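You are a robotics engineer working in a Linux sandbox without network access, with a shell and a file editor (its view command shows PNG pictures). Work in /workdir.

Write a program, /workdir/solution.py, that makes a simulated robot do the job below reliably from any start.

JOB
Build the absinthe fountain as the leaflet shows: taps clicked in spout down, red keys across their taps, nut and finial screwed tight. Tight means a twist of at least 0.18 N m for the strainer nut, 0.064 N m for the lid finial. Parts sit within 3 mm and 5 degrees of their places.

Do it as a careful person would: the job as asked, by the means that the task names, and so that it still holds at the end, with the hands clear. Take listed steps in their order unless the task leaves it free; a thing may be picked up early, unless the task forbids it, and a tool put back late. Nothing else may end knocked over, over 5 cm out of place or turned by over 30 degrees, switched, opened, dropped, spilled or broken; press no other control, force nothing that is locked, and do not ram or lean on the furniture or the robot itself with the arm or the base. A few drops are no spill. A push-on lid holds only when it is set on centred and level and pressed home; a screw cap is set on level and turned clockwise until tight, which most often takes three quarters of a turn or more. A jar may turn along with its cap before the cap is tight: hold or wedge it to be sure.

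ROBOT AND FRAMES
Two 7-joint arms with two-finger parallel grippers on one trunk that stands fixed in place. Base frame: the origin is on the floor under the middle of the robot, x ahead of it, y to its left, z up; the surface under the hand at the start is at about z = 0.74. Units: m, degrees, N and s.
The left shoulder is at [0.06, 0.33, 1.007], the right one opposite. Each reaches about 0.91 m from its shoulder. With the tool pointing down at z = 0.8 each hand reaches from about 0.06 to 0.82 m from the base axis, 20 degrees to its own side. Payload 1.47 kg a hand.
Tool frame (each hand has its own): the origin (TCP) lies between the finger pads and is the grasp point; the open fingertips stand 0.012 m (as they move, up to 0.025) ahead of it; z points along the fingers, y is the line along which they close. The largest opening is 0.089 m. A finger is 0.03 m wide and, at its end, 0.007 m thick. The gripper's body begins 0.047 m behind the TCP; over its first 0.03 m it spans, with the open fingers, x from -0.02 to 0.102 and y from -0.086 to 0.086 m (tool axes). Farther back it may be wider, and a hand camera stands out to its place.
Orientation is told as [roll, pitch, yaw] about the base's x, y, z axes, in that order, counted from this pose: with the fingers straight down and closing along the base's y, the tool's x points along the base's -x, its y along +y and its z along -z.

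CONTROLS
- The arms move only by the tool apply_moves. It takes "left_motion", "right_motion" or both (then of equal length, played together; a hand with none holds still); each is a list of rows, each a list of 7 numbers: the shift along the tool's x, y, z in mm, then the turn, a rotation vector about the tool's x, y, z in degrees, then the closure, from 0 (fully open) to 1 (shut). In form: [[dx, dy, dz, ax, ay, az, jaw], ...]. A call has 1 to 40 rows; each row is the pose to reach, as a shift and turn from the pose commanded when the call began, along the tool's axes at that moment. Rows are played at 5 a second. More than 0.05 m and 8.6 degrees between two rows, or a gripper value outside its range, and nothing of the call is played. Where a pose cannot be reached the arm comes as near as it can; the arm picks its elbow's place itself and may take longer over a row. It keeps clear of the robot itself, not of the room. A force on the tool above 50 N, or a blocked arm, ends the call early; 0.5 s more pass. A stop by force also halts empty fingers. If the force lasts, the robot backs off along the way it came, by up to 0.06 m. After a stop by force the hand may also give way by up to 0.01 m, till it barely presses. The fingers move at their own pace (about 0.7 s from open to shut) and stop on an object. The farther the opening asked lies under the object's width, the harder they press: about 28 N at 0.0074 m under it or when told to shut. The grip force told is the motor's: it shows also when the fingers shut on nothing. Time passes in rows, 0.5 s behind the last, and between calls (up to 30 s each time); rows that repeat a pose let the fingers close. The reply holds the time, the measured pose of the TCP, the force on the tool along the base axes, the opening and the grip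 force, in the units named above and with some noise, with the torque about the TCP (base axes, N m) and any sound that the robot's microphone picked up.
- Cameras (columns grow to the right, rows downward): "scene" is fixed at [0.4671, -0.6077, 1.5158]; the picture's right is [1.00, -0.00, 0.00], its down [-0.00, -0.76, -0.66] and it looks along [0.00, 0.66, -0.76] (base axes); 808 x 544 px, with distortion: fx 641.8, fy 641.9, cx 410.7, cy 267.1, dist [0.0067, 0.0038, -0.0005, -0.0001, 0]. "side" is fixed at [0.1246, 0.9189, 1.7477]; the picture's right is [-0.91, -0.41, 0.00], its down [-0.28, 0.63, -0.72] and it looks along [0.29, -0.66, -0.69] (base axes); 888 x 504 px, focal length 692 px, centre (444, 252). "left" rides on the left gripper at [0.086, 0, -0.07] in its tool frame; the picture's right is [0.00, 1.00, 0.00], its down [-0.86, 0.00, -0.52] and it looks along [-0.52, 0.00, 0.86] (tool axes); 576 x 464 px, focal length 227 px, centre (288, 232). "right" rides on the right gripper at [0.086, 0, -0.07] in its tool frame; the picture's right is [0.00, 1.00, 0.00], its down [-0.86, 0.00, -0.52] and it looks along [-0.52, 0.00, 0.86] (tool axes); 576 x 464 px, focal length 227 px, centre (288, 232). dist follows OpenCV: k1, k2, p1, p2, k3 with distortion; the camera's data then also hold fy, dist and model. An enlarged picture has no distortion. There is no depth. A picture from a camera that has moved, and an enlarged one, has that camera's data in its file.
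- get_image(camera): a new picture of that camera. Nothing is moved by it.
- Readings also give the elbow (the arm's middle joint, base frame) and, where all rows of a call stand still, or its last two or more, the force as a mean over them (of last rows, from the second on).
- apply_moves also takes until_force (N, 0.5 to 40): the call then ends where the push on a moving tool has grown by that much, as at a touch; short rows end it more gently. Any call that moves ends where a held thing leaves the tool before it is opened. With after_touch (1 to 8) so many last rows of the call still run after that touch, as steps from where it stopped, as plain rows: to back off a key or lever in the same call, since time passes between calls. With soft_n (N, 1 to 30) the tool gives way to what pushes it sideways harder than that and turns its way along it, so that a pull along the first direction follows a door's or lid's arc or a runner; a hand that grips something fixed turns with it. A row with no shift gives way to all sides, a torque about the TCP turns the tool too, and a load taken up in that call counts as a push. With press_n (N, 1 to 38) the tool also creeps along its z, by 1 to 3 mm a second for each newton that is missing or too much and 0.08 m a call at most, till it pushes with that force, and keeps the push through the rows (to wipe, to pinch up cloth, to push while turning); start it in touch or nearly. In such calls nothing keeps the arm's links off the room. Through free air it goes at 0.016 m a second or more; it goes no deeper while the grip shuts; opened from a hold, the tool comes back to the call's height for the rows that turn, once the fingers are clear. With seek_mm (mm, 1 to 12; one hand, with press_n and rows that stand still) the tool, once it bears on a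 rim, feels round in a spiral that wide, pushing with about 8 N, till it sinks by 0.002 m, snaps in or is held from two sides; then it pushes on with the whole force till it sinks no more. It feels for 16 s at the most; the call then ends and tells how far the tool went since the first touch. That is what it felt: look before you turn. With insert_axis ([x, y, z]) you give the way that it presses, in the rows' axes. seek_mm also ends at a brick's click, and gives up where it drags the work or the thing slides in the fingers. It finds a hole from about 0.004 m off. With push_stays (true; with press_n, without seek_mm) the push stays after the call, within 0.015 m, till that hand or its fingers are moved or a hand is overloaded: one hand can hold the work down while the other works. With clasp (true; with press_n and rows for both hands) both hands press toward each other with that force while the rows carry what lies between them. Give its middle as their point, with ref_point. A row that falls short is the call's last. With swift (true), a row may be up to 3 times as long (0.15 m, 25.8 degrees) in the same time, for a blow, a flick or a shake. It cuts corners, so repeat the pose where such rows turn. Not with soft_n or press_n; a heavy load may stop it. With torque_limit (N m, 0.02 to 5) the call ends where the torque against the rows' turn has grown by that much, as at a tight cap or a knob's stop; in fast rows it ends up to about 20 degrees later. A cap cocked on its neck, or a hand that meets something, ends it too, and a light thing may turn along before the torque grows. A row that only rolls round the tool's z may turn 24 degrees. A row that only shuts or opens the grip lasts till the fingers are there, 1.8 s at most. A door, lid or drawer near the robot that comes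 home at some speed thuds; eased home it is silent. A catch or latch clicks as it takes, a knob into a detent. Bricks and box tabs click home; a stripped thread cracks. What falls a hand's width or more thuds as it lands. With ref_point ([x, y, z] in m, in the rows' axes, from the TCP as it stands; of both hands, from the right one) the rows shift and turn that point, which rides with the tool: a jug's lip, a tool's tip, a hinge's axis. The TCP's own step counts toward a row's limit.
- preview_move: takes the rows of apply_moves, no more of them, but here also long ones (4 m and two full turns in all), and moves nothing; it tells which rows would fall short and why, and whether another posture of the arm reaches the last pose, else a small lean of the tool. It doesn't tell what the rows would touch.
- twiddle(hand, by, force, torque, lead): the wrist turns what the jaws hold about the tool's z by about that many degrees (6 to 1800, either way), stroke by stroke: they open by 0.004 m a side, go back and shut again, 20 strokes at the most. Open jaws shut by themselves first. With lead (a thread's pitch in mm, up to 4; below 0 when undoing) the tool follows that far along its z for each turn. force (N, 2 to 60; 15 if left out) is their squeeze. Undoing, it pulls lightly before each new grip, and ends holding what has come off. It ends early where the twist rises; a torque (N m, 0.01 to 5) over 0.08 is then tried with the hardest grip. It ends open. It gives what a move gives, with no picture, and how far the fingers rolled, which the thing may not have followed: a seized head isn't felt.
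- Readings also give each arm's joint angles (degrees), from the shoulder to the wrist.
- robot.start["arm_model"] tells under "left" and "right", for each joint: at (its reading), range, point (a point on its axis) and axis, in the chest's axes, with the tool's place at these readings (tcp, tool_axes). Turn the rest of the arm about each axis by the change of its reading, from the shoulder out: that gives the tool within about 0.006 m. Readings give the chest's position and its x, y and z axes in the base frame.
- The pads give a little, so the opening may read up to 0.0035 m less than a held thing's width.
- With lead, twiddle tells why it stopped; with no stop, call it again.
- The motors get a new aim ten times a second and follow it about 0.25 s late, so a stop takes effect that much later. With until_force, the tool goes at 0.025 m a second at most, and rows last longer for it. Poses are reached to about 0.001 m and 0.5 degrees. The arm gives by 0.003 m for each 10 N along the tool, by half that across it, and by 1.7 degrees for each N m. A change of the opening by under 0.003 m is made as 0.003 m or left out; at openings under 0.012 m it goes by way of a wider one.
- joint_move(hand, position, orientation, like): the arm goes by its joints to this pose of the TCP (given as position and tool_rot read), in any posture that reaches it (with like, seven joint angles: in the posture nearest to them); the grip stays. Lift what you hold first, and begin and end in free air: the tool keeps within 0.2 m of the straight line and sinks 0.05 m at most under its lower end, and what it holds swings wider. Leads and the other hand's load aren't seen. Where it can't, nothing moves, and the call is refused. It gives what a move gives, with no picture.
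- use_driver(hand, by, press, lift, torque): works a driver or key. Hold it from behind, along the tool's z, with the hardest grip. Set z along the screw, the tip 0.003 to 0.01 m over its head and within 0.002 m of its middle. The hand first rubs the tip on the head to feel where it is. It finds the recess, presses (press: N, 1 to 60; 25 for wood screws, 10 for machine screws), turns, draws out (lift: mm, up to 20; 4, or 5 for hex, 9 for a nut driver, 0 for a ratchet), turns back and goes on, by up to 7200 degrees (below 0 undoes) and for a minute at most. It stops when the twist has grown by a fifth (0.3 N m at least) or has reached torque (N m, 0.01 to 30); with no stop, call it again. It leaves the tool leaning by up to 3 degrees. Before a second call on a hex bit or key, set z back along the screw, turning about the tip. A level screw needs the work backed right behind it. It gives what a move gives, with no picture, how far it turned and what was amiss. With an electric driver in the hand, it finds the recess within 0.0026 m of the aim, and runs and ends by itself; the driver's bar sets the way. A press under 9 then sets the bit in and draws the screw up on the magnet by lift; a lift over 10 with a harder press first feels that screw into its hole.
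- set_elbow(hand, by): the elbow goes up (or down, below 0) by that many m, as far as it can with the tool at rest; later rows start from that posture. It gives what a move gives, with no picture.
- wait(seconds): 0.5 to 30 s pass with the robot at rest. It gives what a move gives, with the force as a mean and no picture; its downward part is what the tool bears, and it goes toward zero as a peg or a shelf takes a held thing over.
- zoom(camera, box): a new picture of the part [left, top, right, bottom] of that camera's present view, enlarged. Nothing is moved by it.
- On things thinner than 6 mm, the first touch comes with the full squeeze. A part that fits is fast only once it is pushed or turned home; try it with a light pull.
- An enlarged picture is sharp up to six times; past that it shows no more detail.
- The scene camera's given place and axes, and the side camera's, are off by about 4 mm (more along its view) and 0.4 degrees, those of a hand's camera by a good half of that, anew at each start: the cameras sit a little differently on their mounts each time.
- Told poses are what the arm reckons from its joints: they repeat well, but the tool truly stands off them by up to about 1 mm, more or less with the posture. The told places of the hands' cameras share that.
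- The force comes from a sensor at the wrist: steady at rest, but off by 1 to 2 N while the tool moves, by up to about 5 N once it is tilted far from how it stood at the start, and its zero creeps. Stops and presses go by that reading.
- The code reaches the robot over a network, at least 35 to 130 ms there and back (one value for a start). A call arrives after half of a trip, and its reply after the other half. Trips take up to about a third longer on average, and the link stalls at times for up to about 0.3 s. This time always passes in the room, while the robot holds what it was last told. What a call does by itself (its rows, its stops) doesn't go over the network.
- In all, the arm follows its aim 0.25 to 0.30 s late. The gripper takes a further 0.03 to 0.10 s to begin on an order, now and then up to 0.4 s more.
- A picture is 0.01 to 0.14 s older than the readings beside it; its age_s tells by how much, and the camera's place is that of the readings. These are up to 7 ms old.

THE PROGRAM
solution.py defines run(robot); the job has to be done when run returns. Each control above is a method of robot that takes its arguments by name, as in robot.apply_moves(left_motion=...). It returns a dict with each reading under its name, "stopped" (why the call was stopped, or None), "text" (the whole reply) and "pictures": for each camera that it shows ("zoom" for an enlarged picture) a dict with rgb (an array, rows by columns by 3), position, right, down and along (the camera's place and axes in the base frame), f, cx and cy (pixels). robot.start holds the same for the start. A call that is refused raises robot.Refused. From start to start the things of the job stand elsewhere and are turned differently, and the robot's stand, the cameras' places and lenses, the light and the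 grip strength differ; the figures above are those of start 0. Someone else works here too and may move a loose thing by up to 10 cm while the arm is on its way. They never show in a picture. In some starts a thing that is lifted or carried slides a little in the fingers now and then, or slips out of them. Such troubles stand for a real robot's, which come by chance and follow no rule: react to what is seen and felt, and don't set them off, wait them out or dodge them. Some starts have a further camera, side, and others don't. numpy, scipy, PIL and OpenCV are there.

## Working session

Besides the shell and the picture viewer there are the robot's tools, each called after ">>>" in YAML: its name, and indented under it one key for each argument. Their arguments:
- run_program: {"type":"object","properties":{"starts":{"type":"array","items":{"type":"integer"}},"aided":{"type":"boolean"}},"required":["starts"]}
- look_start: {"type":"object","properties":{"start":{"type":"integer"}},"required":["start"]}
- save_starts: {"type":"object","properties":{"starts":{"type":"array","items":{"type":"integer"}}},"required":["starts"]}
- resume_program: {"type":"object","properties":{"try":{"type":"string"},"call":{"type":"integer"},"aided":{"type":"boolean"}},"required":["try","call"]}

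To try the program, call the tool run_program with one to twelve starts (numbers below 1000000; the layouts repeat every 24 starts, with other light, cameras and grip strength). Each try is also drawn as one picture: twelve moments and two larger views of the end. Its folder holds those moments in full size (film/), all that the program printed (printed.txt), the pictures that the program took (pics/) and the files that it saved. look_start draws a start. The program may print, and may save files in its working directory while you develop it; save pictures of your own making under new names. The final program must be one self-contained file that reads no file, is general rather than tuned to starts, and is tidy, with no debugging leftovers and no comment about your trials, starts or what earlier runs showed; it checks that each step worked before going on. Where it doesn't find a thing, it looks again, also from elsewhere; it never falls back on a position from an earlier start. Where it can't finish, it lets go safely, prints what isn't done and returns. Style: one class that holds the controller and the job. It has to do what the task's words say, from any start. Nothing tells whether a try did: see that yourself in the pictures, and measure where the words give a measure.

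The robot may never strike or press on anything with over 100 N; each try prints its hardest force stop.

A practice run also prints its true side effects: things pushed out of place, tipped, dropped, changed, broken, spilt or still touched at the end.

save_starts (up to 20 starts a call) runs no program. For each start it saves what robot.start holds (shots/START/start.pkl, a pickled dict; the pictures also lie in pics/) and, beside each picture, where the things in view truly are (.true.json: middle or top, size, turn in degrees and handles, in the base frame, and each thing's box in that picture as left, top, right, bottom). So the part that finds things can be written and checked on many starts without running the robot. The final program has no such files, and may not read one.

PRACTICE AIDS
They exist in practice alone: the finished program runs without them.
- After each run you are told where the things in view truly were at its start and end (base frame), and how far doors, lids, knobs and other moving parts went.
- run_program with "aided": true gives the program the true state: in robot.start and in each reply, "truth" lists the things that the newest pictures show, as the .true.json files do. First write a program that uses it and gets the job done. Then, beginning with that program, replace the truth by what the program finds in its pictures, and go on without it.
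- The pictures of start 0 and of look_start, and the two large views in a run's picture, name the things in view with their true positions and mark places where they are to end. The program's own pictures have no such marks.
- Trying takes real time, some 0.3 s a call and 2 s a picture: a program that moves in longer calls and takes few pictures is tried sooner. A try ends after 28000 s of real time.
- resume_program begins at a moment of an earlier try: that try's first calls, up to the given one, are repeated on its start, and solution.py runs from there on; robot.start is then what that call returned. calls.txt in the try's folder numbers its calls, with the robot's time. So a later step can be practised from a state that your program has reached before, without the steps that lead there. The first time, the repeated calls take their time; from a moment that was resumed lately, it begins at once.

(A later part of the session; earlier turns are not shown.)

```bash
cd /workdir; cat src/d_vision.py src/d_wide.py
```

```text
# ---------------------------------------------------------------- fitting solids to pictures

def make_view(picture, camera, blockers):
    """A picture as log-chroma and log-brightness, with its camera's pose and what stands in the way."""
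    r, g, b = np.moveaxis(np.log(cv2.GaussianBlur(picture["rgb"].astype(np.float32), (0, 0), 0.8) + 10), -1, 0)
    return Record(colours=np.dstack([r - g, b - g, (r + g + b) / 5]), camera=camera, eye=camera[:3, 3], f=picture["f"],
                  centre=np.array([picture["cx"], picture["cy"]]) - 0.5, blockers=blockers)


def project(view, points):
    p = (points - view.eye) @ view.camera[:3, :3]
    return (p[..., :2] / np.maximum(p[..., 2:], 1e-3) * view.f + view.centre).astype(np.float32)


def sample(image, pixels):
    """The image's values at these pixels, zero outside of it."""
    values = ndimage.map_coordinates
    if image.ndim == 2:
        return values(image, [pixels[..., 1], pixels[..., 0]], order=1, output=np.float32)
    return np.stack([sample(image[..., i], pixels) for i in range(image.shape[2])], -1)


def in_picture(view, points, border=3):
    pixels = project(view, points)
    return ((pixels > border) & (pixels < np.array(view.colours.shape[1::-1]) - 1 - border)).all(-1)


def trace(view, solids, blockers, reach):
    """The strongest picture edges within reach of each visible point on the solids' edges."""
    pixel = np.linalg.norm(solids["frame"][:, :3, 3].mean(0) - view.eye) / view.f
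    points, tangents = edges(solids, view.eye, max(8 * pixel, MM) if pixel < 0.4 * MM else 3 * pixel)
    normals = np.cross(unit(points - view.eye), tangents)
    keep = in_picture(view, points) & (np.linalg.norm(normals, axis=1) > 0.25)
    keep[keep] = ~hidden(blockers, view.eye, points[keep], 0.3 * MM)
    points, tangents, normals = points[keep], tangents[keep], unit(normals[keep])
    n = int(reach / pixel) + 6
    across = points[:, None] + normals[:, None] * (np.arange(-n, n + 1) * pixel)[:, None]
    colours = sum(sample(view.colours, project(view, across + tangents[:, None] * k * pixel)) for k in (-2, 0, 2)) / 3
    change = np.linalg.norm(colours[:, 2:] - colours[:, :-2], axis=-1)
    left, middle, right = change[:, :-2], change[:, 1:-1], change[:, 2:]
    height = (change - ndimage.grey_opening(change, (1, 9)))[:, 1:-1]
    height *= (middle >= left) & (middle > right) & in_picture(view, across[:, 2:-2], 5)
    place = np.arange(2 - n, n - 1) + (right - left) / (2 * np.maximum(2 * middle - left - right, 1e-6))
    best = np.argsort(-height, axis=1)[:, :5]
    height = np.take_along_axis(height, best, 1)
    return Record(points=points, normals=normals, pixel=pixel, offsets=np.take_along_axis(place, best, 1) * pixel,
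                  strengths=height ** 2 / (height ** 2 + 0.04 ** 2))


def agreement(found, shifts, blur):
    """How well each picture edge agrees with model edges that are shifted along their normals."""
    return found.strengths * np.exp(-0.5 * ((shifts[..., None] - found.offsets) / np.hypot(blur, found.pixel)) ** 2)


def leverage(found, body):
    """How far each edge point moves along its normal for each of the body's free motions."""
    arm = found.points - apply(body.pose, body.pivot)
    return np.hstack([found.normals, np.cross(arm, found.normals)]) @ body.freedom


def nudge(body, amounts):
    motion, pivot = body.freedom @ amounts, apply(body.pose, body.pivot)
    body.pose = pose(pivot + motion[:3], Rotation.from_rotvec(motion[3:]).as_matrix()) @ pose(-pivot) @ body.pose
    body.moved = body.moved + amounts


def make_body(solids, at, shifts, turns, axes=np.eye(3), pivot=None):
    """Solids to be fitted; shifts (mm) and turns (degrees) tell how unsure the pose is along and about the axes."""
    freedom = np.kron(np.eye(2), axes) * np.r_[np.ones(3) * shifts * MM, np.radians(np.ones(3) * turns)]
    pivot = solids["frame"][:, :3, 3].mean(0) if pivot is None else pivot
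    return Record(solids=solids, pose=at, freedom=freedom, pivot=pivot, moved=np.zeros(6), quality=0.0, seen=0)


def best_guess(traces, levers, blurs, guesses, random):
    """The amounts of the free motions that put most edge points on picture edges, found by improving on the guesses."""
    count = sum(map(len, levers))
    for blur in blurs:
        scores = -0.004 * count * (guesses ** 2).sum(1)
        for found, lever in zip(traces, levers):
            every = len(lever) // 150 + 1
            few = Record(offsets=found.offsets[::every], strengths=found.strengths[::every], pixel=found.pixel)
            scores += every * agreement(few, guesses @ lever[::every].T, blur).max(-1).sum(-1)
        elite = guesses[np.argsort(-scores)[:20]]
        jitter = np.minimum(0.4, 0.6 * blur / np.sqrt(sum((lever ** 2).sum(0) for lever in levers) / (count + 1) + 1e-12))
        guesses = np.vstack([elite, np.repeat(elite, 20, 0) + random.normal(size=(400, len(jitter))) * jitter])
    return elite[0]


def fit(views, bodies, slack=0.8 * MM):
    """Moves the bodies onto the edges in the views. Each view but the first may itself be off by the slack."""
    def look(body, reach):
        others = [moved(b.pose, opaque(b.solids)) for b in bodies if b is not body]
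        return [trace(view, moved(pose(drift) @ body.pose, body.solids),
                      join(view.blockers, *[moved(pose(drift), other) for other in others]), reach)
                for view, drift in zip(views, drifts)]

    def place(body, spread, coarse, fine):
        radius = np.linalg.norm(surface(body.solids, 10 * MM) - body.pivot, axis=1).max()
        reach = 2.5 * spread * np.hypot(np.abs(body.freedom[:3]).max(), 0.7 * radius * np.abs(body.freedom[3:]).max())
        traces = look(body, np.clip(reach, 3 * MM, 25 * MM))
        nudge(body, best_guess(traces, [leverage(found, body) for found in traces], np.geomspace(max(reach / 8, coarse), fine, 5),
                               random.normal(size=(1200, 6)) * 1.2 * spread, random))

    drifts = np.zeros((len(views), 3))
    random = np.random.default_rng(0)
    for body in bodies:
        place(body, 1, max(slack, 0.3 * MM), max(slack / 2, 0.3 * MM))
    if slack and len(views) > 1:
        for j, traces in enumerate(zip(*[look(body, 3 * slack) for body in bodies])):
            drifts[j] = slack * best_guess(traces, [found.normals * slack for found in traces], np.geomspace(slack / 2, 0.3 * MM, 3),
                                           random.normal(size=(600, 3)), random)
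        for body in bodies:
            body.pose = pose(drifts[0]) @ body.pose
        drifts -= drifts[0].copy()
        for body in bodies:
            place(body, 0.4, 0.6 * MM, 0.3 * MM)

    size = 6 * len(bodies)
    for blurs in ((1.0, 0.7, 0.5), (0.5, 0.3, 0.2), (0.2, 0.2)):
        rows = []
        for i, body in enumerate(bodies):
            for j, found in enumerate(look(body, 2.5 * blurs[0] * MM)):
                lever = np.zeros((len(found.points), size + drifts.size))
                lever[:, 6 * i:6 * i + 6] = leverage(found, body)
                lever[:, size + 3 * j:size + 3 * j + 3] = found.normals * slack * (j > 0)
                rows.append((body, found, lever))
        before = np.r_[np.concatenate([body.moved for body in bodies]), drifts.ravel() / (slack + 1e-12)]
        step = np.zeros(len(before))
        for blur in blurs:
            normal, pull = np.eye(len(step)), -before
            for _, found, lever in rows:
                match = agreement(found, lever @ step, blur * MM)
                target = np.take_along_axis(found.offsets, match.argmax(1)[:, None], 1)[:, 0]
                weighted = lever.T * match.max(1) / (0.4 * MM + 2 * found.pixel) ** 2
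                normal, pull = normal + weighted @ lever, pull + weighted @ target
            step = np.linalg.solve(normal, pull)
        for i, body in enumerate(bodies):
            nudge(body, step[6 * i:6 * i + 6])
        drifts += step[size:].reshape(-1, 3) * slack
    for body in bodies:
        match = np.concatenate([agreement(found, lever @ step, 0.3 * MM).max(1) for b, found, lever in rows if b is body])
        body.quality, body.seen = match.sum() / (len(match) + 5), len(match)
    return drifts


# ---------------------------------------------------------------- finding things by colour in wide pictures

# Typical colours as they differ from the table's wood: log red/green, log blue/green, brightness.
PALETTE = {
    "wood": [(0, 0, 0), (0, 0, -0.25), (-0.05, 0.1, 0.1), (0.05, -0.08, -0.1)],
    "steel": [(-0.27, 0.32, 0.4), (-0.27, 0.32, -0.1), (-0.18, 0.24, 0), (-0.27, 0.32, -0.5), (-0.15, 0.22, -0.6)],
    "brass": [(-0.22, 0.05, 0.45), (-0.1, -0.2, 0.25), (-0.03, -0.35, -0.2), (0.1, -0.7, -0.2), (0.25, -1, -0.3)],
    "red": [(0.3, 0.1, -0.1), (0.8, 0.1, -0.3)],
    "green": [(-0.22, -0.02, -0.15), (-0.4, 0.1, -0.25), (-0.7, -0.1, -0.4)],
}
COLOUR = {name: i for i, name in enumerate(PALETTE)}
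COLOUR.update(glass=COLOUR["green"], black=COLOUR["steel"])
WORKSPACE = ((0.25, 1.0), (-0.55, 0.55))
NEARBY = np.array([shift(x, y) @ turn(2, a) for x, y, a in product((-1, 0, 1), (-1, 0, 1), (-3, 0, 3))])


def classify(view):
    """Each pixel's share in each colour of the palette."""
    red, blue, light = np.moveaxis(view.colours, -1, 0)
    brown = (red > 0.08) & (red < 0.6) & (blue < -0.1) & (blue > -0.7) & (light > 2.2)
    colours = view.colours - (np.median(view.colours[brown], axis=0) if brown.any() else 0)
    gaps = np.dstack([np.min([(((colours - sample) / (0.07, 0.1, 0.2)) ** 2).sum(-1) for sample in samples], 0)
                      for samples in PALETTE.values()])
    shares = np.exp((gaps.min(-1, keepdims=True) - gaps) / 2)
    return (shares / shares.sum(-1, keepdims=True)).astype(np.float32)


def uncovered(view, solids):
    """One where the picture shows none of the solids, zero on them and at its border."""
    mask = np.zeros(view.colours.shape[:2], np.uint8)
    mask[2:-2, 2:-2] = 1
    for solid in solids[(solids["size"] > 0).all(1)]:
        points = surface(solid[None], 10 * MM)
        points = points[(points - view.eye) @ view.camera[:3, 2] > 5 * MM]
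        if len(points):
            cv2.fillConvexPoly(mask, cv2.convexHull(np.rint(project(view, points)).astype(np.int32)), 0)
    return mask


def poll(views, points, colours):
    """For each view, how much the points show these colours, and whether it sees them at all."""
    shares, seen = [], []
    for view in views:
        height, width = view.open.shape
        u, v = np.moveaxis(np.clip(project(view, points) + 0.5, 0, (width - 1, height - 1)).astype(int), -1, 0)
        seen.append(view.open[v, u])
        shares.append(view.shares[v, u, colours] * seen[-1])
    return np.array(shares), np.array(seen)


def template(solids):
    """Coloured points inside resting solids, and points on the table round them."""
    solids = solids[(solids["size"] > 0).all(1)]
    skin = surface(solids)
    cloud = np.random.default_rng(0).uniform(skin.min(0), skin.max(0), (4000, 3))
    depth = distance(solids, cloud)
    inside = np.nonzero(depth.min(0) < -MM)[0][:40]
    directions = circle(1, 0, 0.25)
    rim = skin[(skin @ directions.T).argmax(0)] * (1, 1, 0) + directions * 5 * MM
    lengths = np.r_[0, np.cumsum(np.linalg.norm(np.roll(rim, -1, 0) - rim, axis=1))]
    around = [np.interp(spaced(24, 1) * lengths[-1], lengths[:-1], rim[:, i], period=lengths[-1]) for i in range(3)]
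    return Record(inside=cloud[inside], around=np.stack(around, 1), raised=skin[:, 2].min() > 3 * MM,
                  colours=np.array([COLOUR[c] for c in solids["colour"][depth.argmin(0)[inside]]]))


def likeness(views, shape, places):
    """How much the views look as if the template stood at each of the places, from 0 to 1."""
    def spread(points):
        return points @ places[:, :3, :3].transpose(0, 2, 1) + places[:, None, :3, 3]

    shares, seen = poll(views, spread(shape.inside), shape.colours)
    filled = shares.sum((0, 2)) / (seen.sum((0, 2)) + 0.3 * len(shape.inside))
    shares, seen = poll(views, spread(shape.around), COLOUR["wood"])
    if shape.raised:
        shares = shares + poll(views, spread(shape.around), COLOUR["black"])[0]
    return filled * (shares.max(0).sum(1) + 1) / (seen.max(0).sum(1) + 2)


def cells(area, step, height):
    return np.stack(np.meshgrid(np.arange(*area[0], step), np.arange(*area[1], step), [height], indexing="ij"), -1)[:, :, 0]


def bare(views, points):
    """Whether some view sees wood through each point."""
    return poll(views, points, COLOUR["wood"])[0].max(0) > 0.6


def table_top(views):
    """The x and y limits of the wooden top, as far as the views show it."""
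    grid = cells(WORKSPACE, 5 * MM, TABLE)
    patches, _ = ndimage.label(ndimage.binary_opening(bare(views, grid), iterations=2))
    top = grid[patches == np.bincount(patches[patches > 0], minlength=2).argmax()]
    return np.stack([top.min(0), top.max(0)], 1)[:2]


def search(views, kind, area):
    """The likeliest poses of a kind within the area (x and y limits), best first: (likeness, pose)."""
    found = []
    for rest in RESTS[kind]:
        lying = resting(kind, rest)
        shape = template(moved(lying, SHAPES[kind]))
        reach = np.linalg.norm(shape.around, axis=1)
        grid = cells(area, np.clip(reach.min() / 5, 2 * MM, 5 * MM), TABLE).reshape(-1, 3)
        core = np.linalg.norm(shape.inside[:, :2], axis=1).argmin()
        shares, seen = poll(views, grid + shape.inside[core] * Z, shape.colours[core])
        grid = grid[shares.sum(0) > 0.3 * seen.sum(0)]
        grid = grid[bare(views, grid[:, None] + circle(reach.max() + 0.02 * shape.raised, 0, 1)).mean(1) > 0.3]
        yaws = np.arange(0, 360, 15 if np.ptp(reach) > 3 * MM else 360)
        scores = np.array([likeness(views, shape, pose(grid, rot(2, yaw))) for yaw in yaws])
        best, turned = scores.max(0), yaws[scores.argmax(0)]
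        while len(grid) and best.max() > 0.2:
            i = best.argmax()
            near = pose(grid[i], rot(2, turned[i])) @ NEARBY
            for _ in range(3):
                scores = likeness(views, shape, near)
                near = near[scores.argmax()] @ NEARBY
            found.append((scores.max() * (1 if rest is RESTS[kind][0] else 0.85), near[len(near) // 2] @ lying))
            best = best * (np.linalg.norm(grid - grid[i], axis=1) > 1.5 * reach.min()) * (best > best[i] - 0.3)
    return sorted(found, key=lambda entry: -entry[0])


def find_clutter(views, area, things):
    """Points on walls round whatever stands on or beside the wooden top and is none of the known things."""
    step = 10 * MM
    grid = cells(((area[0, 0] + step, 1.15), (-0.7, 0.7)), step, TABLE)
    wood, seen = poll(views, grid, COLOUR["wood"])
    known = cKDTree(skin_of(*things)[:, :2]).query(grid[..., :2])[0] < 15 * MM
    covered = ndimage.binary_opening((wood.sum(0) < 0.55 * seen.sum(0)) & ~known, np.ones((2, 2)))
    covered |= ndimage.binary_closing(covered, np.ones((7, 7))) & ~known
    heights = np.arange(0, 0.24, step)
    beside = area[1, 0] - grid[..., 1:2]
    filled = covered[..., None] & ((beside < -2 * step) | (heights < 1.5 * beside))
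    return (grid[:, :, None] + heights[:, None] * Z)[filled & ~ndimage.binary_erosion(filled)]


def middle(thing):
    skin = skin_of(thing)
    return (skin.min(0) + skin.max(0)) / 2


def on_table(thing, unsure, turns):
    """A thing to be fitted that may have slid (mm) and turned (degrees) on the table."""
    return make_body(SHAPES[thing.kind], thing.pose, (unsure, unsure, 0.6), (0, 0, turns))


def rate(views, kind, at, likely=1.0):
    """A thing fitted to wide views, with a score for how sure it is."""
    thing = make_thing(kind, at)
    body = on_table(thing, 3, 8)
    fit(views, [body], 1.2 * MM)
    thing.pose, thing.likely, thing.score = body.pose, likely, likely * body.quality
    return thing


def candidates(views, kind, area, count):
    """Things of a kind that the views may show."""
    found = [rate(views, kind, at, likely) for likely, at in search(views, kind, area)[:count + 3]]
    lying = [thing for thing in found if kind in ("nut", "finial") and abs(thing.pose[2, 2]) < 0.5]
    return found + [rate(views, kind, about(middle(thing), 180) @ thing.pose, thing.likely) for thing in lying[:2]]


def taps_in(views, holder):
    """The taps that the holder may hold, with their pegs to either side."""
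    return [rate(views, "tap", holder.pose @ turn(2, a) @ slot, 0.8) for a in (0, 180) for slot in TAP_SLOTS]


def recognise(views, area, known):
    """The things on the table besides the known ones; each keeps the other poses that it may be in as rivals."""
    def cover(things):
        for view in views:
            view.open &= uncovered(view, solids_of(*things))
            view.blockers = join(view.blockers, opaque(solids_of(*things)))

    def choose(found, count):
        for _ in range(count):
            best = max(found, key=lambda thing: thing.score, default=None)
            if best and best.score > 0.3:
                near = [np.linalg.norm(middle(thing) - middle(best)) < 20 * MM + 0.3 * np.ptp(SKINS[best.kind]) for thing in found]
                best.rivals = [thing.pose for thing, close in zip(found, near)
                               if close and thing is not best and thing.score > 0.6 * best.score]
                found = [thing for thing, close in zip(found, near) if not close]
                things.append(best)
                if best.kind != "tap holder":
                    cover([best])

    def lacking(kind):
        return COUNT.get(kind, 1) - sum(thing.kind == kind for thing in known + things)

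    things = []
    for view in views:
        view.open, view.blockers = uncovered(view, view.hands), view.hands
    cover(known)
    for kind in RESTS:
        if lacking(kind):
            choose(candidates(views, kind, area, lacking(kind)), lacking(kind))
        if things and things[-1].kind == kind == "tap holder":
            holder = things[-1]
            choose(taps_in(views, holder), lacking("tap"))
            cover([holder])
    return things
```

```bash
cd /workdir; sed -n 1,320p src/f_builder.py
```

```text
# ---------------------------------------------------------------- the controller and the job

class Setback(Exception):
    """Something went wrong that calls for a fresh look and another try."""


def make_seat(parent, mate, hover, rise=25.0, outward=Z):
    """Where a thing belongs on its parent. It is lined up hover mm farther out, and gets there from rise mm higher."""
    return Record(parent=parent, mate=mate, hover=hover, rise=rise, outward=outward)


def leads(seat):
    """Shifts from a seat to places along the way to it."""
    out = seat.parent.pose[:3, :3] @ seat.outward * seat.hover * MM
    return [out * t for t in np.linspace(0, 1, int(seat.hover / 45) + 2)[1:]] + [out + Z * seat.rise * MM]


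LIFT = [Z * 45 * MM]
LEAFLET = ("foot", "sleeve", "hub", "tap", "key", "seal", "bowl", "nut", "lid", "finial")
# The height of a part's seat over the table, how far above it the part is lined up, and from how much higher it comes (mm).
ON_THE_STEM = {"sleeve": (40, 159), "hub": (140, 59), "seal": (170, 29), "bowl": (178, 21), "nut": (183, 16, 75), "lid": (257, 11)}


class FountainBuilder:
    def __init__(self, robot):
        self.robot, self.reading = robot, robot.start
        self.random = np.random.default_rng(0)
        self.lenses = {hand: robot.start["pictures"][hand] for hand in HANDS}
        self.cameras = {}
        self.held = {hand: None for hand in HANDS}
        self.jaws = {hand: FULL_OPENING for hand in HANDS}
        self.aim = {hand: self.tool(hand) for hand in HANDS}
        self.things = []
        self.area = np.array(WORKSPACE)
        self.clutter = cells(WORKSPACE, 15 * MM, TABLE + 0.2).reshape(-1, 3)
        self.doubt = 0.0

    # ------------------------------------------------------------ readings

    def tool(self, hand):
        turned = Rotation.from_euler("xyz", self.reading[hand + "_tool_rot"], degrees=True).as_matrix()
        return pose(self.reading[hand + "_position"], turned @ DOWN)

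    def joints(self, hand):
        return np.array(self.reading[hand + "_joint angles"], float)

    def opening(self, hand):
        return min(round(self.reading[hand + "_grip_width"] / MM), FULL_OPENING)

    def force(self, hand):
        return np.array(self.reading[hand + "_ft_force"])

    def command(self, control, **arguments):
        """Calls a control, keeps its readings and notices what has left a hand. Tells whether it was stopped."""
        try:
            self.reading = getattr(self.robot, control)(**arguments)
        except self.robot.Refused as refusal:
            raise Setback(f"{control} was refused: {refusal}") from refusal
        stopped = self.reading["stopped"] or ""
        for hand, hold in self.held.items():
            if hold:
                hold.thing.pose = self.tool(hand) @ hold.grip
                if self.opening(hand) < 2 or ("left the tool" in stopped and hand in stopped):
                    self.held[hand] = None
                    raise Setback(f"the {hold.thing.kind} slipped out of the {hand} hand")
        return bool(stopped)

    def rest(self, seconds=0.5):
        self.command("wait", seconds=seconds)

    # ------------------------------------------------------------ moving

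    def play(self, ways, **options):
        """Plays rows for one hand or both, given as tool poses or as (tool pose, opening). Tells whether it was stopped."""
        motions = {}
        for hand, rows in ways.items():
            motion = motions[hand + "_motion"] = []
            for row in rows:
                tool, self.jaws[hand] = row if isinstance(row, tuple) else (row, self.jaws[hand])
                d, r = difference(self.aim[hand], tool)
                motion.append([*(d / MM).tolist(), *r.tolist(), float(np.clip(1 - self.jaws[hand] / FULL_OPENING, 0, 1))])
            self.aim[hand] = tool
        stopped = True
        try:
            stopped = self.command("apply_moves", **motions, **options)
        finally:
            if stopped or "press_n" in options:
                self.aim.update({hand: self.tool(hand) for hand in ways})
        return stopped

    def move(self, hand, goal, step=15 * MM, swing=5.0, **options):
        """Moves the tool straight to the goal, with the grip as it is. Tells whether it stopped short."""
        tools = between(self.aim[hand], goal, step, swing)
        if any(self.play({hand: tools[first:first + 40]}, **options) for first in range(0, len(tools), 40)):
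            return True
        d, r = difference(self.tool(hand), goal)
        if np.linalg.norm(d) < 4 * MM and np.linalg.norm(r) < 3:
            return False
        self.aim[hand] = self.tool(hand)
        return True

    def set_jaws(self, hand, opening):
        if opening:
            self.held[hand] = None
        self.play({hand: [(self.aim[hand], opening)] * 2})

    def world(self, hand, without=None, extra=()):
        """The points that this hand has to keep off."""
        own = self.held[hand] and self.held[hand].thing
        things = [thing for thing in self.things if thing is not own and thing is not without]
        other = OTHER[hand]
        return cKDTree(np.vstack([self.clutter, skin_of(*things), arm_skin(other, self.joints(other), self.opening(other)), *extra]))

    def load(self, hand):
        """The hand's solids and those of what it holds, in the tool frame."""
        hold = self.held[hand]
        return join(gripper(self.opening(hand)), moved(hold.grip, SHAPES[hold.thing.kind]) if hold else NOTHING)

    def travel(self, hand, joints):
        """Takes the arm to a posture, round everything that is known."""
        way = route(hand, self.joints(hand), joints, self.load(hand), self.world(hand), self.random)
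        if way is None:
            raise Setback(f"no way for the {hand} arm")
        for goal in way:
            start = self.joints(hand)
            count = int(np.ceil((np.abs(goal - start) / (35, 35, 50, 45, 60, 60, 120)).max() - 0.005))
            for q in np.linspace(start, goal, count + 1)[1:]:
                tool = forward(hand, q)[0]
                turned = Rotation.from_matrix(tool[:3, :3] @ DOWN).as_euler("xyz", degrees=True)
                stopped = True
                try:
                    stopped = self.command("joint_move", hand=hand, position=tool[:3, 3].tolist(), orientation=turned.tolist(), like=q.tolist())
                finally:
                    self.aim[hand] = self.tool(hand) if stopped else tool
                if stopped:
                    raise Setback(f"the {hand} arm was stopped on its way")

    def park(self, hand):
        out_of_the_way = pose((0.36, 0.48 * SIDE[hand], 1.12), rot(2, 180 + 20 * SIDE[hand]) @ rot(1, 10) @ DOWN)
        self.travel(hand, follow(hand, out_of_the_way[None, None])[1][0, 0])

    def release(self, hand, grip):
        """Lets go and backs off along the fingers."""
        self.set_jaws(hand, opening_for(grip))
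        if self.move(hand, self.aim[hand] @ shift(z=-BACK_OFF), step=8 * MM):
            raise Setback(f"the {hand} hand was caught as it drew back")

    # ------------------------------------------------------------ looking

    def picture(self, hand, points=None):
        """A view from a hand's camera: all that it sees, or enlarged on the points."""
        self.rest()
        lens = self.lenses[hand]
        size = np.array(lens["rgb"].shape[1::-1], float)
        camera = self.tool(hand) @ self.cameras.get(hand, CAMERA)
        centre, half = size / 2, size / 2
        if points is not None:
            seen = apply(np.linalg.inv(camera), points)
            pixels = seen[:, :2] / np.maximum(seen[:, 2:], 0.02) * lens["f"] + (lens["cx"], lens["cy"])
            half = half * np.clip(((np.ptp(pixels, axis=0) + 24) / size).max(), 1 / 6, 1)
            centre = np.clip((pixels.min(0) + pixels.max(0)) / 2, half, size - half)
        frame = np.clip(np.r_[centre - half, centre + half], 0, np.r_[size, size])
        picture = self.robot.zoom(camera=hand, box=frame.tolist())["pictures"]["zoom"]
        other = OTHER[hand]
        hands = join(moved(self.tool(hand), gripper(self.opening(hand))[:14]), moved(self.tool(other), gripper(self.opening(other))))
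        view = make_view(picture, camera, hands)
        view.hands = hands
        return view

    def measure(self, views, things, bodies):
        """Fits the bodies of these things to the views, in which the other things may hide them."""
        others = opaque(solids_of(*[thing for thing in self.things if not any(thing is own for own in things)]))
        for view in views:
            view.blockers = join(view.hands, others)
        fit(views, bodies, 1.5 * MM)

    def calibrate(self, hand):
        """Finds where the camera sits on the hand, from how it sees the open pads."""
        tool, skin = self.tool(hand), surface(pads(FULL_OPENING))
        views = [self.picture(hand, apply(tool, skin[skin[:, 1] * side > 0])) for side in (-1, 1)]
        for view in views:
            view.camera, view.eye, view.blockers = CAMERA, CAMERA[:3, 3], NOTHING
        body = make_body(pads(FULL_OPENING), np.eye(4), 2.5, 0)
        fit(views, [body], 0)
        self.cameras[hand] = np.linalg.inv(body.pose) @ CAMERA if body.quality > 0.45 else CAMERA

    def aim_camera(self, hand, centre, directions, costs, distances, world):
        """Takes the camera to the best place from which it sees the centre from one of the directions."""
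        spans, rolls, tips = np.array(list(product(distances, np.arange(0, 360, 30), (0, 20)))).T
        solids = gripper(FULL_OPENING)
        here = self.joints(hand)

        def from_direction(i):
            d = directions[i]
            facing = pose(centre, rot(2, heading(d)) @ rot(1, angle(d, Z) + 180))
            tools = facing @ shift(z=-spans / MM) @ turn(2, rolls) @ turn(0, -tips) @ np.linalg.inv(CAMERA)
            strain, joints = follow(hand, tools[:, None])
            strain += costs[i] + 6 * (spans - min(distances)) + tips / 100 + np.abs(joints[:, 0] - here).sum(1) / 1000

            def check(k):
                return Record(cost=strain[k], joints=joints[k, 0]) if room(hand, joints[k, 0], solids, world) > 0.9 * AMPLE else None

            return cheapest(strain, check, 12)

        best = cheapest(costs + 0.3, from_direction)
        if not best:
            raise Setback(f"the {hand} camera finds no place to look from")
        self.travel(hand, best.joints)
        if self.jaws[hand] < FULL_OPENING:
            self.set_jaws(hand, FULL_OPENING)

    def watch(self, hand, marks, other_eye=None, extra=()):
        """Takes the camera to where it sees the marks (points, by thing) well, and from another side than the other eye."""
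        centre = np.vstack([points for _, points in marks]).mean(0)
        directions = np.array([rot(2, a) @ rot(1, -e) @ X for a, e in product(range(0, 360, 20), (18, 30, 45, 60))])
        costs = 0.5 * np.abs(directions[:, 2] - 0.5) + self.doubt * self.random.random(len(directions))
        if other_eye is not None:
            costs += 4 * (1 - np.sin(np.radians(angle(directions, other_eye - centre))))
        other = moved(self.tool(OTHER[hand]), gripper(self.opening(OTHER[hand])))
        for thing, points in marks:
            near = [t for t in self.things if t is not thing and np.linalg.norm(t.pose[:3, 3] - centre) < 0.3]
            blockers = join(other, opaque(solids_of(*near)))
            points = self.random.permutation(points)[:40]
            shown = np.array([1 - hidden(blockers, centre + 0.2 * d, points, MM).mean() for d in directions])
            costs += 4 * (1 - shown / (shown.max() + 1e-6))
        self.aim_camera(hand, centre, directions, costs, (0.19, 0.24, 0.3), self.world(hand, extra=extra))

    def overlook(self, hand, spot):
        """A wide view of the table from above the spot."""
        directions = unit(np.array([Z] + list(Z + 0.3 * circle(1, 0, 1))))
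        self.aim_camera(hand, np.r_[spot, TABLE], directions, 0.02 * angle(directions, Z), (0.36, 0.42, 0.48), self.world(hand))
        if hand not in self.cameras:
            self.calibrate(hand)
        view = self.picture(hand)
        view.shares, view.open = classify(view), uncovered(view, view.hands)
        return view

    def survey(self):
        """Looks the table over and finds all that isn't built in yet; looks from further places while something is missing."""
        known = [thing for thing in self.things if thing.built]
        views = []
        for attempt in range(3):
            for hand in HANDS:
                self.park(OTHER[hand])
                for spot in ((0.72, 0.22), (0.56, 0.03), (0.46, 0.25)):
                    jitter = self.random.uniform(-0.08, 0.08, 2) * (attempt > 0 or self.doubt > 0)
                    views.append(self.overlook(hand, np.multiply(spot, (1, SIDE[hand])) + jitter))
            self.area = table_top(views)
            self.things = known + recognise(views, self.area, known)
            if not self.things:
                continue
            self.clutter = find_clutter(views, self.area, self.things)
            if all(len(self.all(kind)) == COUNT.get(kind, 1) for kind in SHAPES):
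                break
        self.park(HANDS[-1])

    def all(self, kind):
        return [thing for thing in self.things if thing.kind == kind]

    def relocate(self, thing, at):
        """Corrects a thing's pose, and that of everything built together with it."""
        change = at @ np.linalg.inv(thing.pose)
        for other in self.things:
            if other is thing or (thing.built and other.built):
                other.pose = change @ other.pose

    def confirm(self, hand, thing):
        """Takes a close look at a thing on the table before it is picked up."""
        view = self.picture(hand, skin_of(thing))
        bodies = [on_table(make_thing(thing.kind, at), 3, 8) for at in [thing.pose] + thing.rivals]
        for body in bodies:
            self.measure([view], [thing], [body])
        best = max(bodies, key=lambda body: body.quality + 0.04 * (body is bodies[0]))
        if best.quality < 0.4:
            raise Setback(f"the {thing.kind} isn't where it was")
        thing.pose, thing.rivals = best.pose, []
        return best is bodies[0]

    # ------------------------------------------------------------ handling

    def supports(self):
        """The things close over which the pads may have to reach."""
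        return skin_of(*[thing for thing in self.things if "holder" in thing.kind or (thing.built and thing.kind == "hub")])

    def options(self, kind, chosen, place, way, without=None):
        """The stances of both hands for these grips on a thing at this place."""
        return {key: stance for hand in HANDS
                for key, stance in stances(hand, chosen, place @ SYMMETRY[kind], way, self.world(hand, without)).items()}

    def seatings(self, thing, chosen, seat):
        return self.options(thing.kind, chosen, seat.parent.pose @ seat.mate, leads(seat), thing)

    def choose(self, things, seats):
        """Shares the things out to the seats and gives the plan for the hardest pair; None if none can go straight there."""
        kind = things[0].kind
        picks = [self.options(kind, grips(kind, [thing.pose], self.supports()), thing.pose, LIFT) for thing in things]
        chosen = list({id(pick.grip): pick.grip for found in picks for pick in found.values()}.values())
        puts = [self.seatings(things[0], chosen, seat) for seat in seats]
        plans = {(i, j): pairs(picks[i], puts[j]) for i in range(len(things)) for j in range(len(seats))}
        costs = np.full((len(things), len(seats)), 50.0)
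        for (i, j), found in plans.items():
            for plan in found:
                plan.thing, plan.seat = things[i], seats[j]
                plan.cost += self.doubt * self.random.random()
                costs[i, j] = min(costs[i, j], plan.cost)
        for pair in sorted(zip(*linear_sum_assignment(costs)), key=lambda pair: -costs[pair]):
            found = plans[pair]
            best = cheapest([plan.cost for plan in found], lambda k: self.with_backing(found[k]))
            if best:
                return best
        return None

    def with_backing(self, plan):
        """The plan with, for a tap, a stance in which the other hand holds the stem against the push."""
        if plan.thing.kind != "tap":
            return plan
        hand, foot = OTHER[plan.put.hand], self.all("foot")[0]
        across = heading(plan.seat.parent.pose[:3, :3] @ plan.seat.outward) + 90
```

```bash
cd /workdir; sed -n 320,620p src/f_builder.py; cat dev/wrap.py dev/build.py
```

```text
        across = heading(plan.seat.parent.pose[:3, :3] @ plan.seat.outward) + 90
        askew = np.array([0, -15, 15, 180, 165, 195])
        places = pose(foot.pose[:3, 3], rot(2, across + askew))
        pusher = arm_skin(plan.put.hand, plan.put.joints[0], 20)
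        found = stances(hand, grips("foot", places[:1], self.supports()), places, [], self.world(hand, extra=[pusher]))
        plan.backing = min(found.values(), key=lambda stance: stance.cost + stance.grip.cost, default=None)
        if plan.backing:
            plan.backing.place = places[plan.backing.index]
            plan.cost += plan.backing.cost
            return plan
        return None

    def free_spots(self, thing, count):
        """Places on the table with the most room round them, within easy reach."""
        grid = cells(((self.area[0, 0] + 0.07, 0.7), (max(self.area[1, 0] + 0.07, -0.35), 0.35)), 10 * MM, TABLE).reshape(-1, 3)
        others = np.vstack([self.clutter, skin_of(*[other for other in self.things if other is not thing])])
        space = cKDTree(others[:, :2]).query(grid[:, :2])[0] - np.ptp(SKINS[thing.kind]) / 2
        worth = np.minimum(space, 0.06) - 0.1 * np.linalg.norm(grid[:, :2] - (0.5, 0), axis=1)
        worth[space < 12 * MM] = -np.inf
        spots = []
        while len(spots) < count and worth.max() > -np.inf:
            spots.append(grid[worth.argmax()])
            worth[np.linalg.norm(grid - spots[-1], axis=1) < 0.08] = -np.inf
        return spots

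    def stopover(self, thing, seats, rest):
        """A plan to put the thing down in this rest, such that it can be picked up for one of the seats."""
        kind, lying = thing.kind, resting(thing.kind, rest)
        level = pose(Z * TABLE) @ lying
        picks = self.options(kind, grips(kind, [thing.pose, level], self.supports()), thing.pose, LIFT)
        later = grips(kind, [level], self.supports())
        later = list({id(put.grip): put for seat in seats for put in self.seatings(thing, later, seat).values()}.values())
        puts = {key: put for seat in seats for key, put in self.seatings(thing, [put.grip for put in later], seat).items()}
        first = list({id(pick.grip): pick.grip for pick in picks.values()}.values())
        yaws = [0] if rest[0] is UPRIGHT and len(SYMMETRY[kind]) > 4 else np.arange(0, 360, 30)
        plans = []
        for spot, yaw in product(self.free_spots(thing, 4), self.random.permutation(yaws)):
            place = pose(spot, rot(2, yaw)) @ lying
            onward = first and pairs(self.options(kind, [put.grip for put in later], place, LIFT, thing), puts)
            for plan in pairs(picks, self.options(kind, first, place, [Z * 30 * MM], thing)) if onward else ():
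                plan.cost += min(other.cost for other in onward) + self.doubt * self.random.random()
                plan.thing, plan.place = thing, place
                plans.append(plan)
            if len({id(plan.place) for plan in plans}) >= 3:
                break
        return min(plans, key=lambda plan: plan.cost, default=None)

    def close_on(self, hand, tool, grip):
        """Brings the open pads to the tool pose and shuts them."""
        self.move(hand, tool @ shift(z=-BACK_OFF + 5))
        self.set_jaws(hand, opening_for(grip))
        stopped = self.move(hand, tool @ shift(z=-8), step=5 * MM, until_force=6)
        stopped = stopped or self.move(hand, tool, step=2 * MM, until_force=6)
        if stopped and np.linalg.norm(difference(self.tool(hand), tool)[0]) > 2 * MM:
            raise Setback(f"the {hand} hand met something before it could grip")
        self.set_jaws(hand, 0)
        if not -4 < self.opening(hand) - grip.width < 3:
            raise Setback(f"the {hand} hand closed to {self.opening(hand)} mm instead of {grip.width}")

    def take(self, plan):
        """Picks a thing up from the table. Tells whether it did; a close look may call for another plan."""
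        thing, hand, grip = plan.thing, plan.pick.hand, plan.pick.grip
        self.travel(hand, plan.pick.joints[2])
        self.set_jaws(hand, 50)
        if not self.confirm(hand, thing):
            return False
        thing.pose = thing.pose @ SYMMETRY[thing.kind][plan.pick.index]
        self.close_on(hand, thing.pose @ grip.tool, grip)
        self.held[hand] = Record(thing=thing, grip=np.linalg.inv(grip.tool))
        if self.move(hand, pose(LIFT[0]) @ self.aim[hand], step=6 * MM):
            raise Setback(f"the {thing.kind} doesn't lift freely")
        return True

    def carried(self, hand):
        """What a hand holds, to be fitted: it may have slid and turned between the pads."""
        hold = self.held[hand]
        return make_body(SHAPES[hold.thing.kind], hold.thing.pose, (2.5, 0.6, 2.5), (1.5, 4, 2.5), self.tool(hand)[:3, :3],
                         apply(np.linalg.inv(hold.grip), (0, 0, 0.015)))

    def put_down(self, plan):
        """Sets the held thing down on the table."""
        hand, thing = plan.put.hand, plan.thing
        self.travel(hand, plan.put.joints[-1])
        self.watch(OTHER[hand], [(thing, skin_of(thing))], apply(self.tool(hand), CAMERA[:3, 3]),
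                   swept(plan.put))
        body = self.carried(hand)
        self.measure([self.picture(h, skin_of(thing)) for h in (hand, OTHER[hand])], [thing], [body])
        if body.quality > 0.35:
            self.held[hand].grip = np.linalg.inv(self.tool(hand)) @ body.pose
        goal = plan.place @ SYMMETRY[thing.kind][plan.put.index] @ np.linalg.inv(self.held[hand].grip)
        self.move(hand, pose(Z * 8 * MM) @ goal, step=4 * MM, until_force=5)
        self.move(hand, pose(Z * -3 * MM) @ goal, step=MM, until_force=3)
        self.release(hand, plan.put.grip)
        thing.pose = plan.place

    def fetch(self, kind, seats):
        """Gets a thing of this kind into a hand, with a grip that suits one of the seats, and gives the plan."""
        for _ in range(5):
            for hand in HANDS:
                self.park(hand)
            things = [thing for thing in self.all(kind) if not thing.built]
            if not things:
                raise Setback(f"no {kind} was found")
            plan = self.choose(things, seats)
            if plan:
                if self.take(plan):
                    return plan
                continue
            rests = sorted((rest for rest in RESTS[kind] if not rest[1]), key=lambda rest: rest[0] is not UPRIGHT)
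            plan = next(filter(None, (self.stopover(thing, seats, rest) for thing in things for rest in rests)), None)
            if not plan:
                raise Setback(f"no hand can get at the {kind}")
            if self.take(plan):
                self.put_down(plan)
        raise Setback(f"the {kind} won't lie so that it can be fitted")

    def seat_pose(self, plan, out=0.0):
        """The tool pose that has the held thing so many mm out from its seat."""
        seat = plan.seat
        mate = pose(seat.outward * out * MM) @ seat.mate @ SYMMETRY[plan.thing.kind][plan.put.index]
        return seat.parent.pose @ mate @ np.linalg.inv(self.held[plan.put.hand].grip)

    def meeting(self, thing, parent):
        """The points of a thing and of its parent that lie near each other, and the parent's solids there."""
        own, theirs = skin_of(thing), skin_of(parent)
        gaps = cKDTree(own).query(theirs)[0]
        theirs = theirs[gaps < gaps.min() + 45 * MM]
        gaps = cKDTree(theirs).query(own)[0]
        near = distance(solids_of(parent), theirs).min(1) < 3 * MM
        return own[gaps < gaps.min() + 30 * MM], theirs, SHAPES[parent.kind][near]

    def look_round(self, stance, marks, points):
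        """Views of the points from a hand's own camera, and from two sides by the other hand, which stays out of its way."""
        hand = stance.hand
        views = [self.picture(hand, points)]
        for side in range(2):
            self.watch(OTHER[hand], marks, views[-1].eye if side else None, swept(stance))
            views.append(self.picture(OTHER[hand], points))
        return views

    def line_up(self, plan):
        """Brings the held thing before its seat and corrects it by what the cameras see."""
        hand, seat, thing = plan.put.hand, plan.seat, plan.thing
        parent, hold = seat.parent, self.held[hand]
        self.travel(hand, plan.put.joints[-1])
        self.move(hand, self.seat_pose(plan, seat.hover + 2), step=5 * MM, until_force=4)
        for attempt in range(3):
            own, theirs, solids = self.meeting(thing, parent)
            views = self.look_round(plan.put, [(thing, own), (parent, theirs)], np.vstack([skin_of(thing), theirs]))
            carried = self.carried(hand)
            fixed = make_body(solids, parent.pose, (1.5, 1.5, 0.6), (0, 0, 2), pivot=np.zeros(3))
            self.measure(views, [thing, parent], [fixed, carried])
            if min(carried.quality, fixed.quality) < 0.35:
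                raise Setback(f"the {thing.kind} and the {parent.kind} aren't seen as they should be")
            hold.grip = np.linalg.inv(self.tool(hand)) @ carried.pose
            self.relocate(parent, fixed.pose)
            goal = self.seat_pose(plan, seat.hover)
            d, r = difference(carried.pose, goal @ hold.grip)
            self.move(hand, goal, step=4 * MM, swing=3)
            if np.linalg.norm(d) < 6 * MM and np.linalg.norm(r) < 5:
                return
        raise Setback(f"the {thing.kind} can't be lined up")

    def short(self, plan):
        """How many mm the held thing is short of its seat."""
        outward = plan.seat.parent.pose[:3, :3] @ plan.seat.outward
        return (self.tool(plan.put.hand) - self.seat_pose(plan))[:3, 3] @ outward / MM

    def feed(self, plan, force, out=-1.5):
        """Moves the held thing toward its seat till it meets this force; tells how many mm it is still short."""
        self.move(plan.put.hand, self.seat_pose(plan, out), step=2 * MM, until_force=force)
        return self.short(plan)

    def feel_in(self, plan, force, out):
        """Pushes the held thing on, feeling round for the way, till it is no more than so many mm short. Tells whether it is."""
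        hand = plan.put.hand
        inward = -self.aim[hand][:3, :3].T @ plan.seat.parent.pose[:3, :3] @ plan.seat.outward
        for _ in range(4):
            before = self.short(plan)
            if before > out:
                self.play({hand: [self.aim[hand]] * 2}, press_n=force, seek_mm=3, insert_axis=inward.tolist())
            if self.short(plan) > before - 2:
                break
        return self.short(plan) <= out

    def let_be(self, plan):
        """Lets go of a seated thing and checks by a picture that it sits in its place."""
        hand, thing, seat = plan.put.hand, plan.thing, plan.seat
        self.release(hand, plan.put.grip)
        thing.pose = place = seat.parent.pose @ seat.mate @ SYMMETRY[thing.kind][plan.put.index]
        views = [self.picture(h, skin_of(thing)) for h in (hand, OTHER[hand])]
        body = make_body(SHAPES[thing.kind], place, 1.5, (1, 1, 3))
        self.measure(views, [thing], [body])
        d, r = difference(place, body.pose)
        self.report(f"{thing.kind} seated, off by {np.round(d / MM, 1)} mm {np.round(r, 1)} deg, quality {body.quality:.2f}")
        thing.built = True

    # ------------------------------------------------------------ the steps

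    def read_foot(self):
        """Takes a close look at the stem from two sides, to learn how its square is turned."""
        foot = self.all("foot")[0]
        top = skin_of(foot)
        top = top[top[:, 2] > TABLE + 0.125]
        self.watch("left", [(foot, top)])
        self.watch("right", [(foot, top)], apply(self.tool("left"), CAMERA[:3, 3]))
        views = [self.picture(hand, top) for hand in HANDS]
        bodies = [make_body(SHAPES["foot"], pose(foot.pose[:3, 3], rot(2, yaw)), (2, 2, 0.6), (0, 0, 6)) for yaw in range(0, 90, 15)]
        for body in bodies:
            self.measure(views, [foot], [body])
        foot.pose, foot.built = max(bodies, key=lambda body: body.quality).pose, True

    def set_on(self, kind, seats):
        """Lowers a thing onto its seat."""
        plan = self.fetch(kind, seats)
        self.line_up(plan)
        self.feed(plan, 5)
        if not self.feel_in(plan, 8, 2):
            raise Setback(f"the {kind} stops {self.short(plan):.0f} mm short of its seat")
        self.let_be(plan)
        return plan

    def click_in(self, seats):
        """Pushes a tap into a socket while the other hand holds the stem."""
        plan = self.fetch("tap", seats)
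        hand, other, foot = plan.put.hand, plan.backing.hand, self.all("foot")[0]
        self.line_up(plan)
        short = self.feed(plan, 3, 5)
        if short > 8:
            raise Setback("the tap doesn't enter its socket")
        self.travel(other, plan.backing.joints[2])
        body = make_body(SHAPES["foot"], foot.pose, (2, 2, 0.6), 0)
        top = skin_of(foot)
        self.measure([self.picture(other, top[top[:, 2] > TABLE + 0.16])], [foot], [body])
        self.close_on(other, pose(body.pose[:3, 3], plan.backing.place[:3, :3]) @ plan.backing.grip.tool, plan.backing.grip)
        inward = -plan.seat.parent.pose[:3, :3] @ plan.seat.outward
        zero = self.force(hand)
        for _ in range(30):
            self.play({h: [pose(inward * step * MM) @ self.aim[h]] * 2 for h, step in ((hand, 0.9), (other, -0.6))})
            push = (zero - self.force(hand)) @ inward
            if "snap" in self.reading["text"] or push > 44:
                break
        for _ in range(4):
            push = (zero - self.force(hand)) @ inward
            if abs(push) > 2.5:
                self.play({h: [pose(inward * step * push * MM) @ self.aim[h]] * 2 for h, step in ((hand, -0.18), (other, 0.15))})
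        self.release(other, plan.backing.grip)
        self.let_be(plan)
        return plan

    def report(self, text):
        print(f"{self.reading['clock']:.0f} s: {text}")

    def built(self, kind):
        return [thing for thing in self.all(kind) if thing.built]

    def seats(self, kind):
        """The free seats for a kind."""
        foot = self.all("foot")[0]
        if kind == "tap":
            seats = [make_seat(self.built("hub")[0], turn(2, a) @ shift(70.5, 0, 13) @ turn(2, 180), 18, 35, rot(2, a) @ X)
                     for a in (0, 90, 180, 270)]
        elif kind == "key":
            seats = [make_seat(tap, shift(z=-4) @ turn(2, 90), 19) for tap in self.built("tap")]
        elif kind == "finial":
            seats = [make_seat(self.built("lid")[0], shift(z=39), 16)]
        else:
            height, *way = ON_THE_STEM[kind]
            seats = [make_seat(foot, shift(z=height), *way)]
        return [seat for seat in seats
                if all(np.linalg.norm((thing.pose - seat.parent.pose @ seat.mate)[:3, 3]) > 0.02 for thing in self.built(kind))]

    def step(self, kind):
        if not self.things:
            self.survey()
        elif kind == "foot":
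            self.read_foot()
        elif kind == "tap":
            self.click_in(self.seats(kind))
        else:
            self.set_on(kind, self.seats(kind))

    def build(self):
        for kind in LEAFLET:
            while len(self.built(kind)) < COUNT.get(kind, 1):
                self.step(kind)


def run(robot):
    FountainBuilder(robot).build()


# ================= development wrapper
import pickle, base64, time, zlib, traceback, re
LOG = open("log.txt", "w")
class Proxy:
    def __init__(s, robot, n=0):
        s._r, s.n, s.Refused = robot, n, robot.Refused
        s.start = robot.start
    def __getattr__(s, name):
        f = getattr(s._r, name)
        def call(**kw):
            s.n += 1
            try: L = f(**kw)
            except s.Refused as e:
                log(f"#{s.n} {name} REFUSED {e}"); raise
            if name not in ("zoom", "wait"):
                hs = [h for h in HANDS if h + "_motion" in kw or kw.get("hand") == h]
                t = " | ".join(f"{h[0]} p={np.round(np.array(L[h+'_position'])*1000,1).tolist()} r={L[h+'_tool_rot']} F={L[h+'_ft_force']} M={L[h+'_moment']} w={L[h+'_grip_width']*1000:.1f}" for h in hs)
                rows = [kw[h + "_motion"] for h in hs if h + "_motion" in kw]
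                ex = {k: v for k, v in kw.items() if k not in ("left_motion", "right_motion", "hand", "position", "orientation", "like")}
                log(f"#{s.n} {L['clock']} {name[:5]} {[(len(r), np.round(r[-1],1).tolist()) for r in rows] or ''} {ex or ''} {t} {(L['stopped'] or '')[:70]} {' '.join(re.findall('heard.*', L['text']))}".replace(", ", ","))
            return L
        return call
def log(t): LOG.write(t + "\n"); LOG.flush()
def overlay(view, bodies):
    im = (255 * (view.rgb / 255.) ** (1 / 1.3)).astype(np.uint8).copy()
    for k, b in enumerate(bodies):
        p, _ = edges(moved(b.pose, b.solids), view.eye, max(0.5 * MM, 5 * np.linalg.norm(b.pose[:3, 3] - view.eye) / view.f))
        p = p[((p - view.eye) @ view.camera[:3, 2] > 0.01)]
        p = p[~hidden(view.blockers, view.eye, p, 0.3 * MM)]
        for u, w in project(view, p) + 0.5:
            if 0 <= u < im.shape[1] - 1 and 0 <= w < im.shape[0] - 1: im[int(w):int(w) + 2, int(u):int(u) + 2] = [(0, 255, 0), (0, 200, 255), (255, 0, 255)][k % 3]
    return im
_make_view = make_view
def make_view(picture, camera, blockers):
    v = _make_view(picture, camera, blockers); v.rgb = picture["rgb"]; v.lens = {k: picture[k] for k in ("f", "cx", "cy")}; return v
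class Dev(FountainBuilder):
    k = 0
    def measure(self, views, things, bodies):
        before = [b.pose.copy() for b in bodies]
        import copy; b0 = copy.deepcopy(bodies)
        super().measure(views, things, bodies)
        self.k += 1; name = f"m{self.robot.n:04d}_{self.k % 100:02d}_{things[0].kind}"
        ims = [overlay(v, bodies) for v in views]; H = max(i.shape[0] for i in ims)
        cv2.imwrite(name + ".jpg", np.hstack([np.pad(i, ((0, H - i.shape[0]), (0, 0), (0, 0))) for i in ims])[..., ::-1])
        pickle.dump(([dict(rgb=cv2.imencode(".jpg", v.rgb, [1, 97])[1], lens=v.lens, camera=v.camera, blockers=v.blockers, hands=v.hands) for v in views], b0), open(name + ".pkl", "wb"))
        log(f"   {name} " + " ".join(f"q={b.quality:.2f}/{b.seen} d={np.round((apply(b.pose,b.pivot)-apply(p,b.pivot))/MM,1).tolist()} r={np.round(Rotation.from_matrix(b.pose[:3,:3]@p[:3,:3].T).as_rotvec(degrees=True),1).tolist()}" for b, p in zip(bodies, before)).replace(", ", ","))
    def report(self, text):
        super().report(text); log("== " + text)
    def take(self, plan):
        f = lambda s: f"{s.hand} lean {angle(s.tool[:3,2],-Z):.0f} cost {s.cost:.1f}"
        log(f"== take {plan.thing.kind} at {np.round(plan.thing.pose[:3,3],3)} w={plan.pick.grip.width} {f(plan.pick)} -> {f(plan.put)}")
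        return super().take(plan)
    def step(self, kind):
        state = {k: v for k, v in self.__dict__.items() if k not in ("robot", "reading")}
        state["lenses"] = {h: dict(l, rgb=np.zeros(l["rgb"].shape[:2] + (0,))) for h, l in self.lenses.items()}
        pickle.dump((self.robot.n, state), open(f"s{self.robot.n:04d}_{kind}.pkl", "wb"))
        log(f"== step {kind} at call {self.robot.n} clock {self.reading['clock']} real {time.time()-T0:.0f} cpu {time.process_time():.0f}")
        if kind == UNTIL: raise KeyboardInterrupt
        super().step(kind)
UNTIL = None; STATE = None; T0 = time.time()
def main(b): b.build()
def run(robot):
    if STATE:
        n, state = pickle.loads(zlib.decompress(base64.b64decode(STATE)))
        b = Dev.__new__(Dev); b.__dict__.update(state); b.robot = Proxy(robot, n); b.reading = robot.start
    else: b = Dev(Proxy(robot))
    try: main(b)
    except KeyboardInterrupt: pass
    except Exception: t = traceback.format_exc(); log(t); print(t[-150:])
    print(f"calls {b.robot.n} real {time.time()-T0:.0f} cpu {time.process_time():.0f}")
"""build.py [final] [until=kind] [state=runs/.../sNNNN_kind.pkl] [main=dev/file.py]"""
import sys,glob,zlib,base64
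o=dict(a.split('=') if '=' in a else (a,1) for a in sys.argv[1:])
s=''.join(open(f).read() for f in sorted(glob.glob('/workdir/src/*.py')))
if 'final' not in o:
    s+=open('/workdir/dev/wrap.py').read()
    if 'until' in o: s+=f"UNTIL={o['until']!r}\n"
    if 'state' in o: s+=f"STATE={base64.b64encode(zlib.compress(open(glob.glob(o['state'])[0],'rb').read())).decode()!r}\n"
    if 'main' in o: s+=open(o['main']).read()
compile(s,'solution.py','exec'); open('/workdir/solution.py','w').write(s); print(len(s),'bytes',s.count('\n'),'lines')
```

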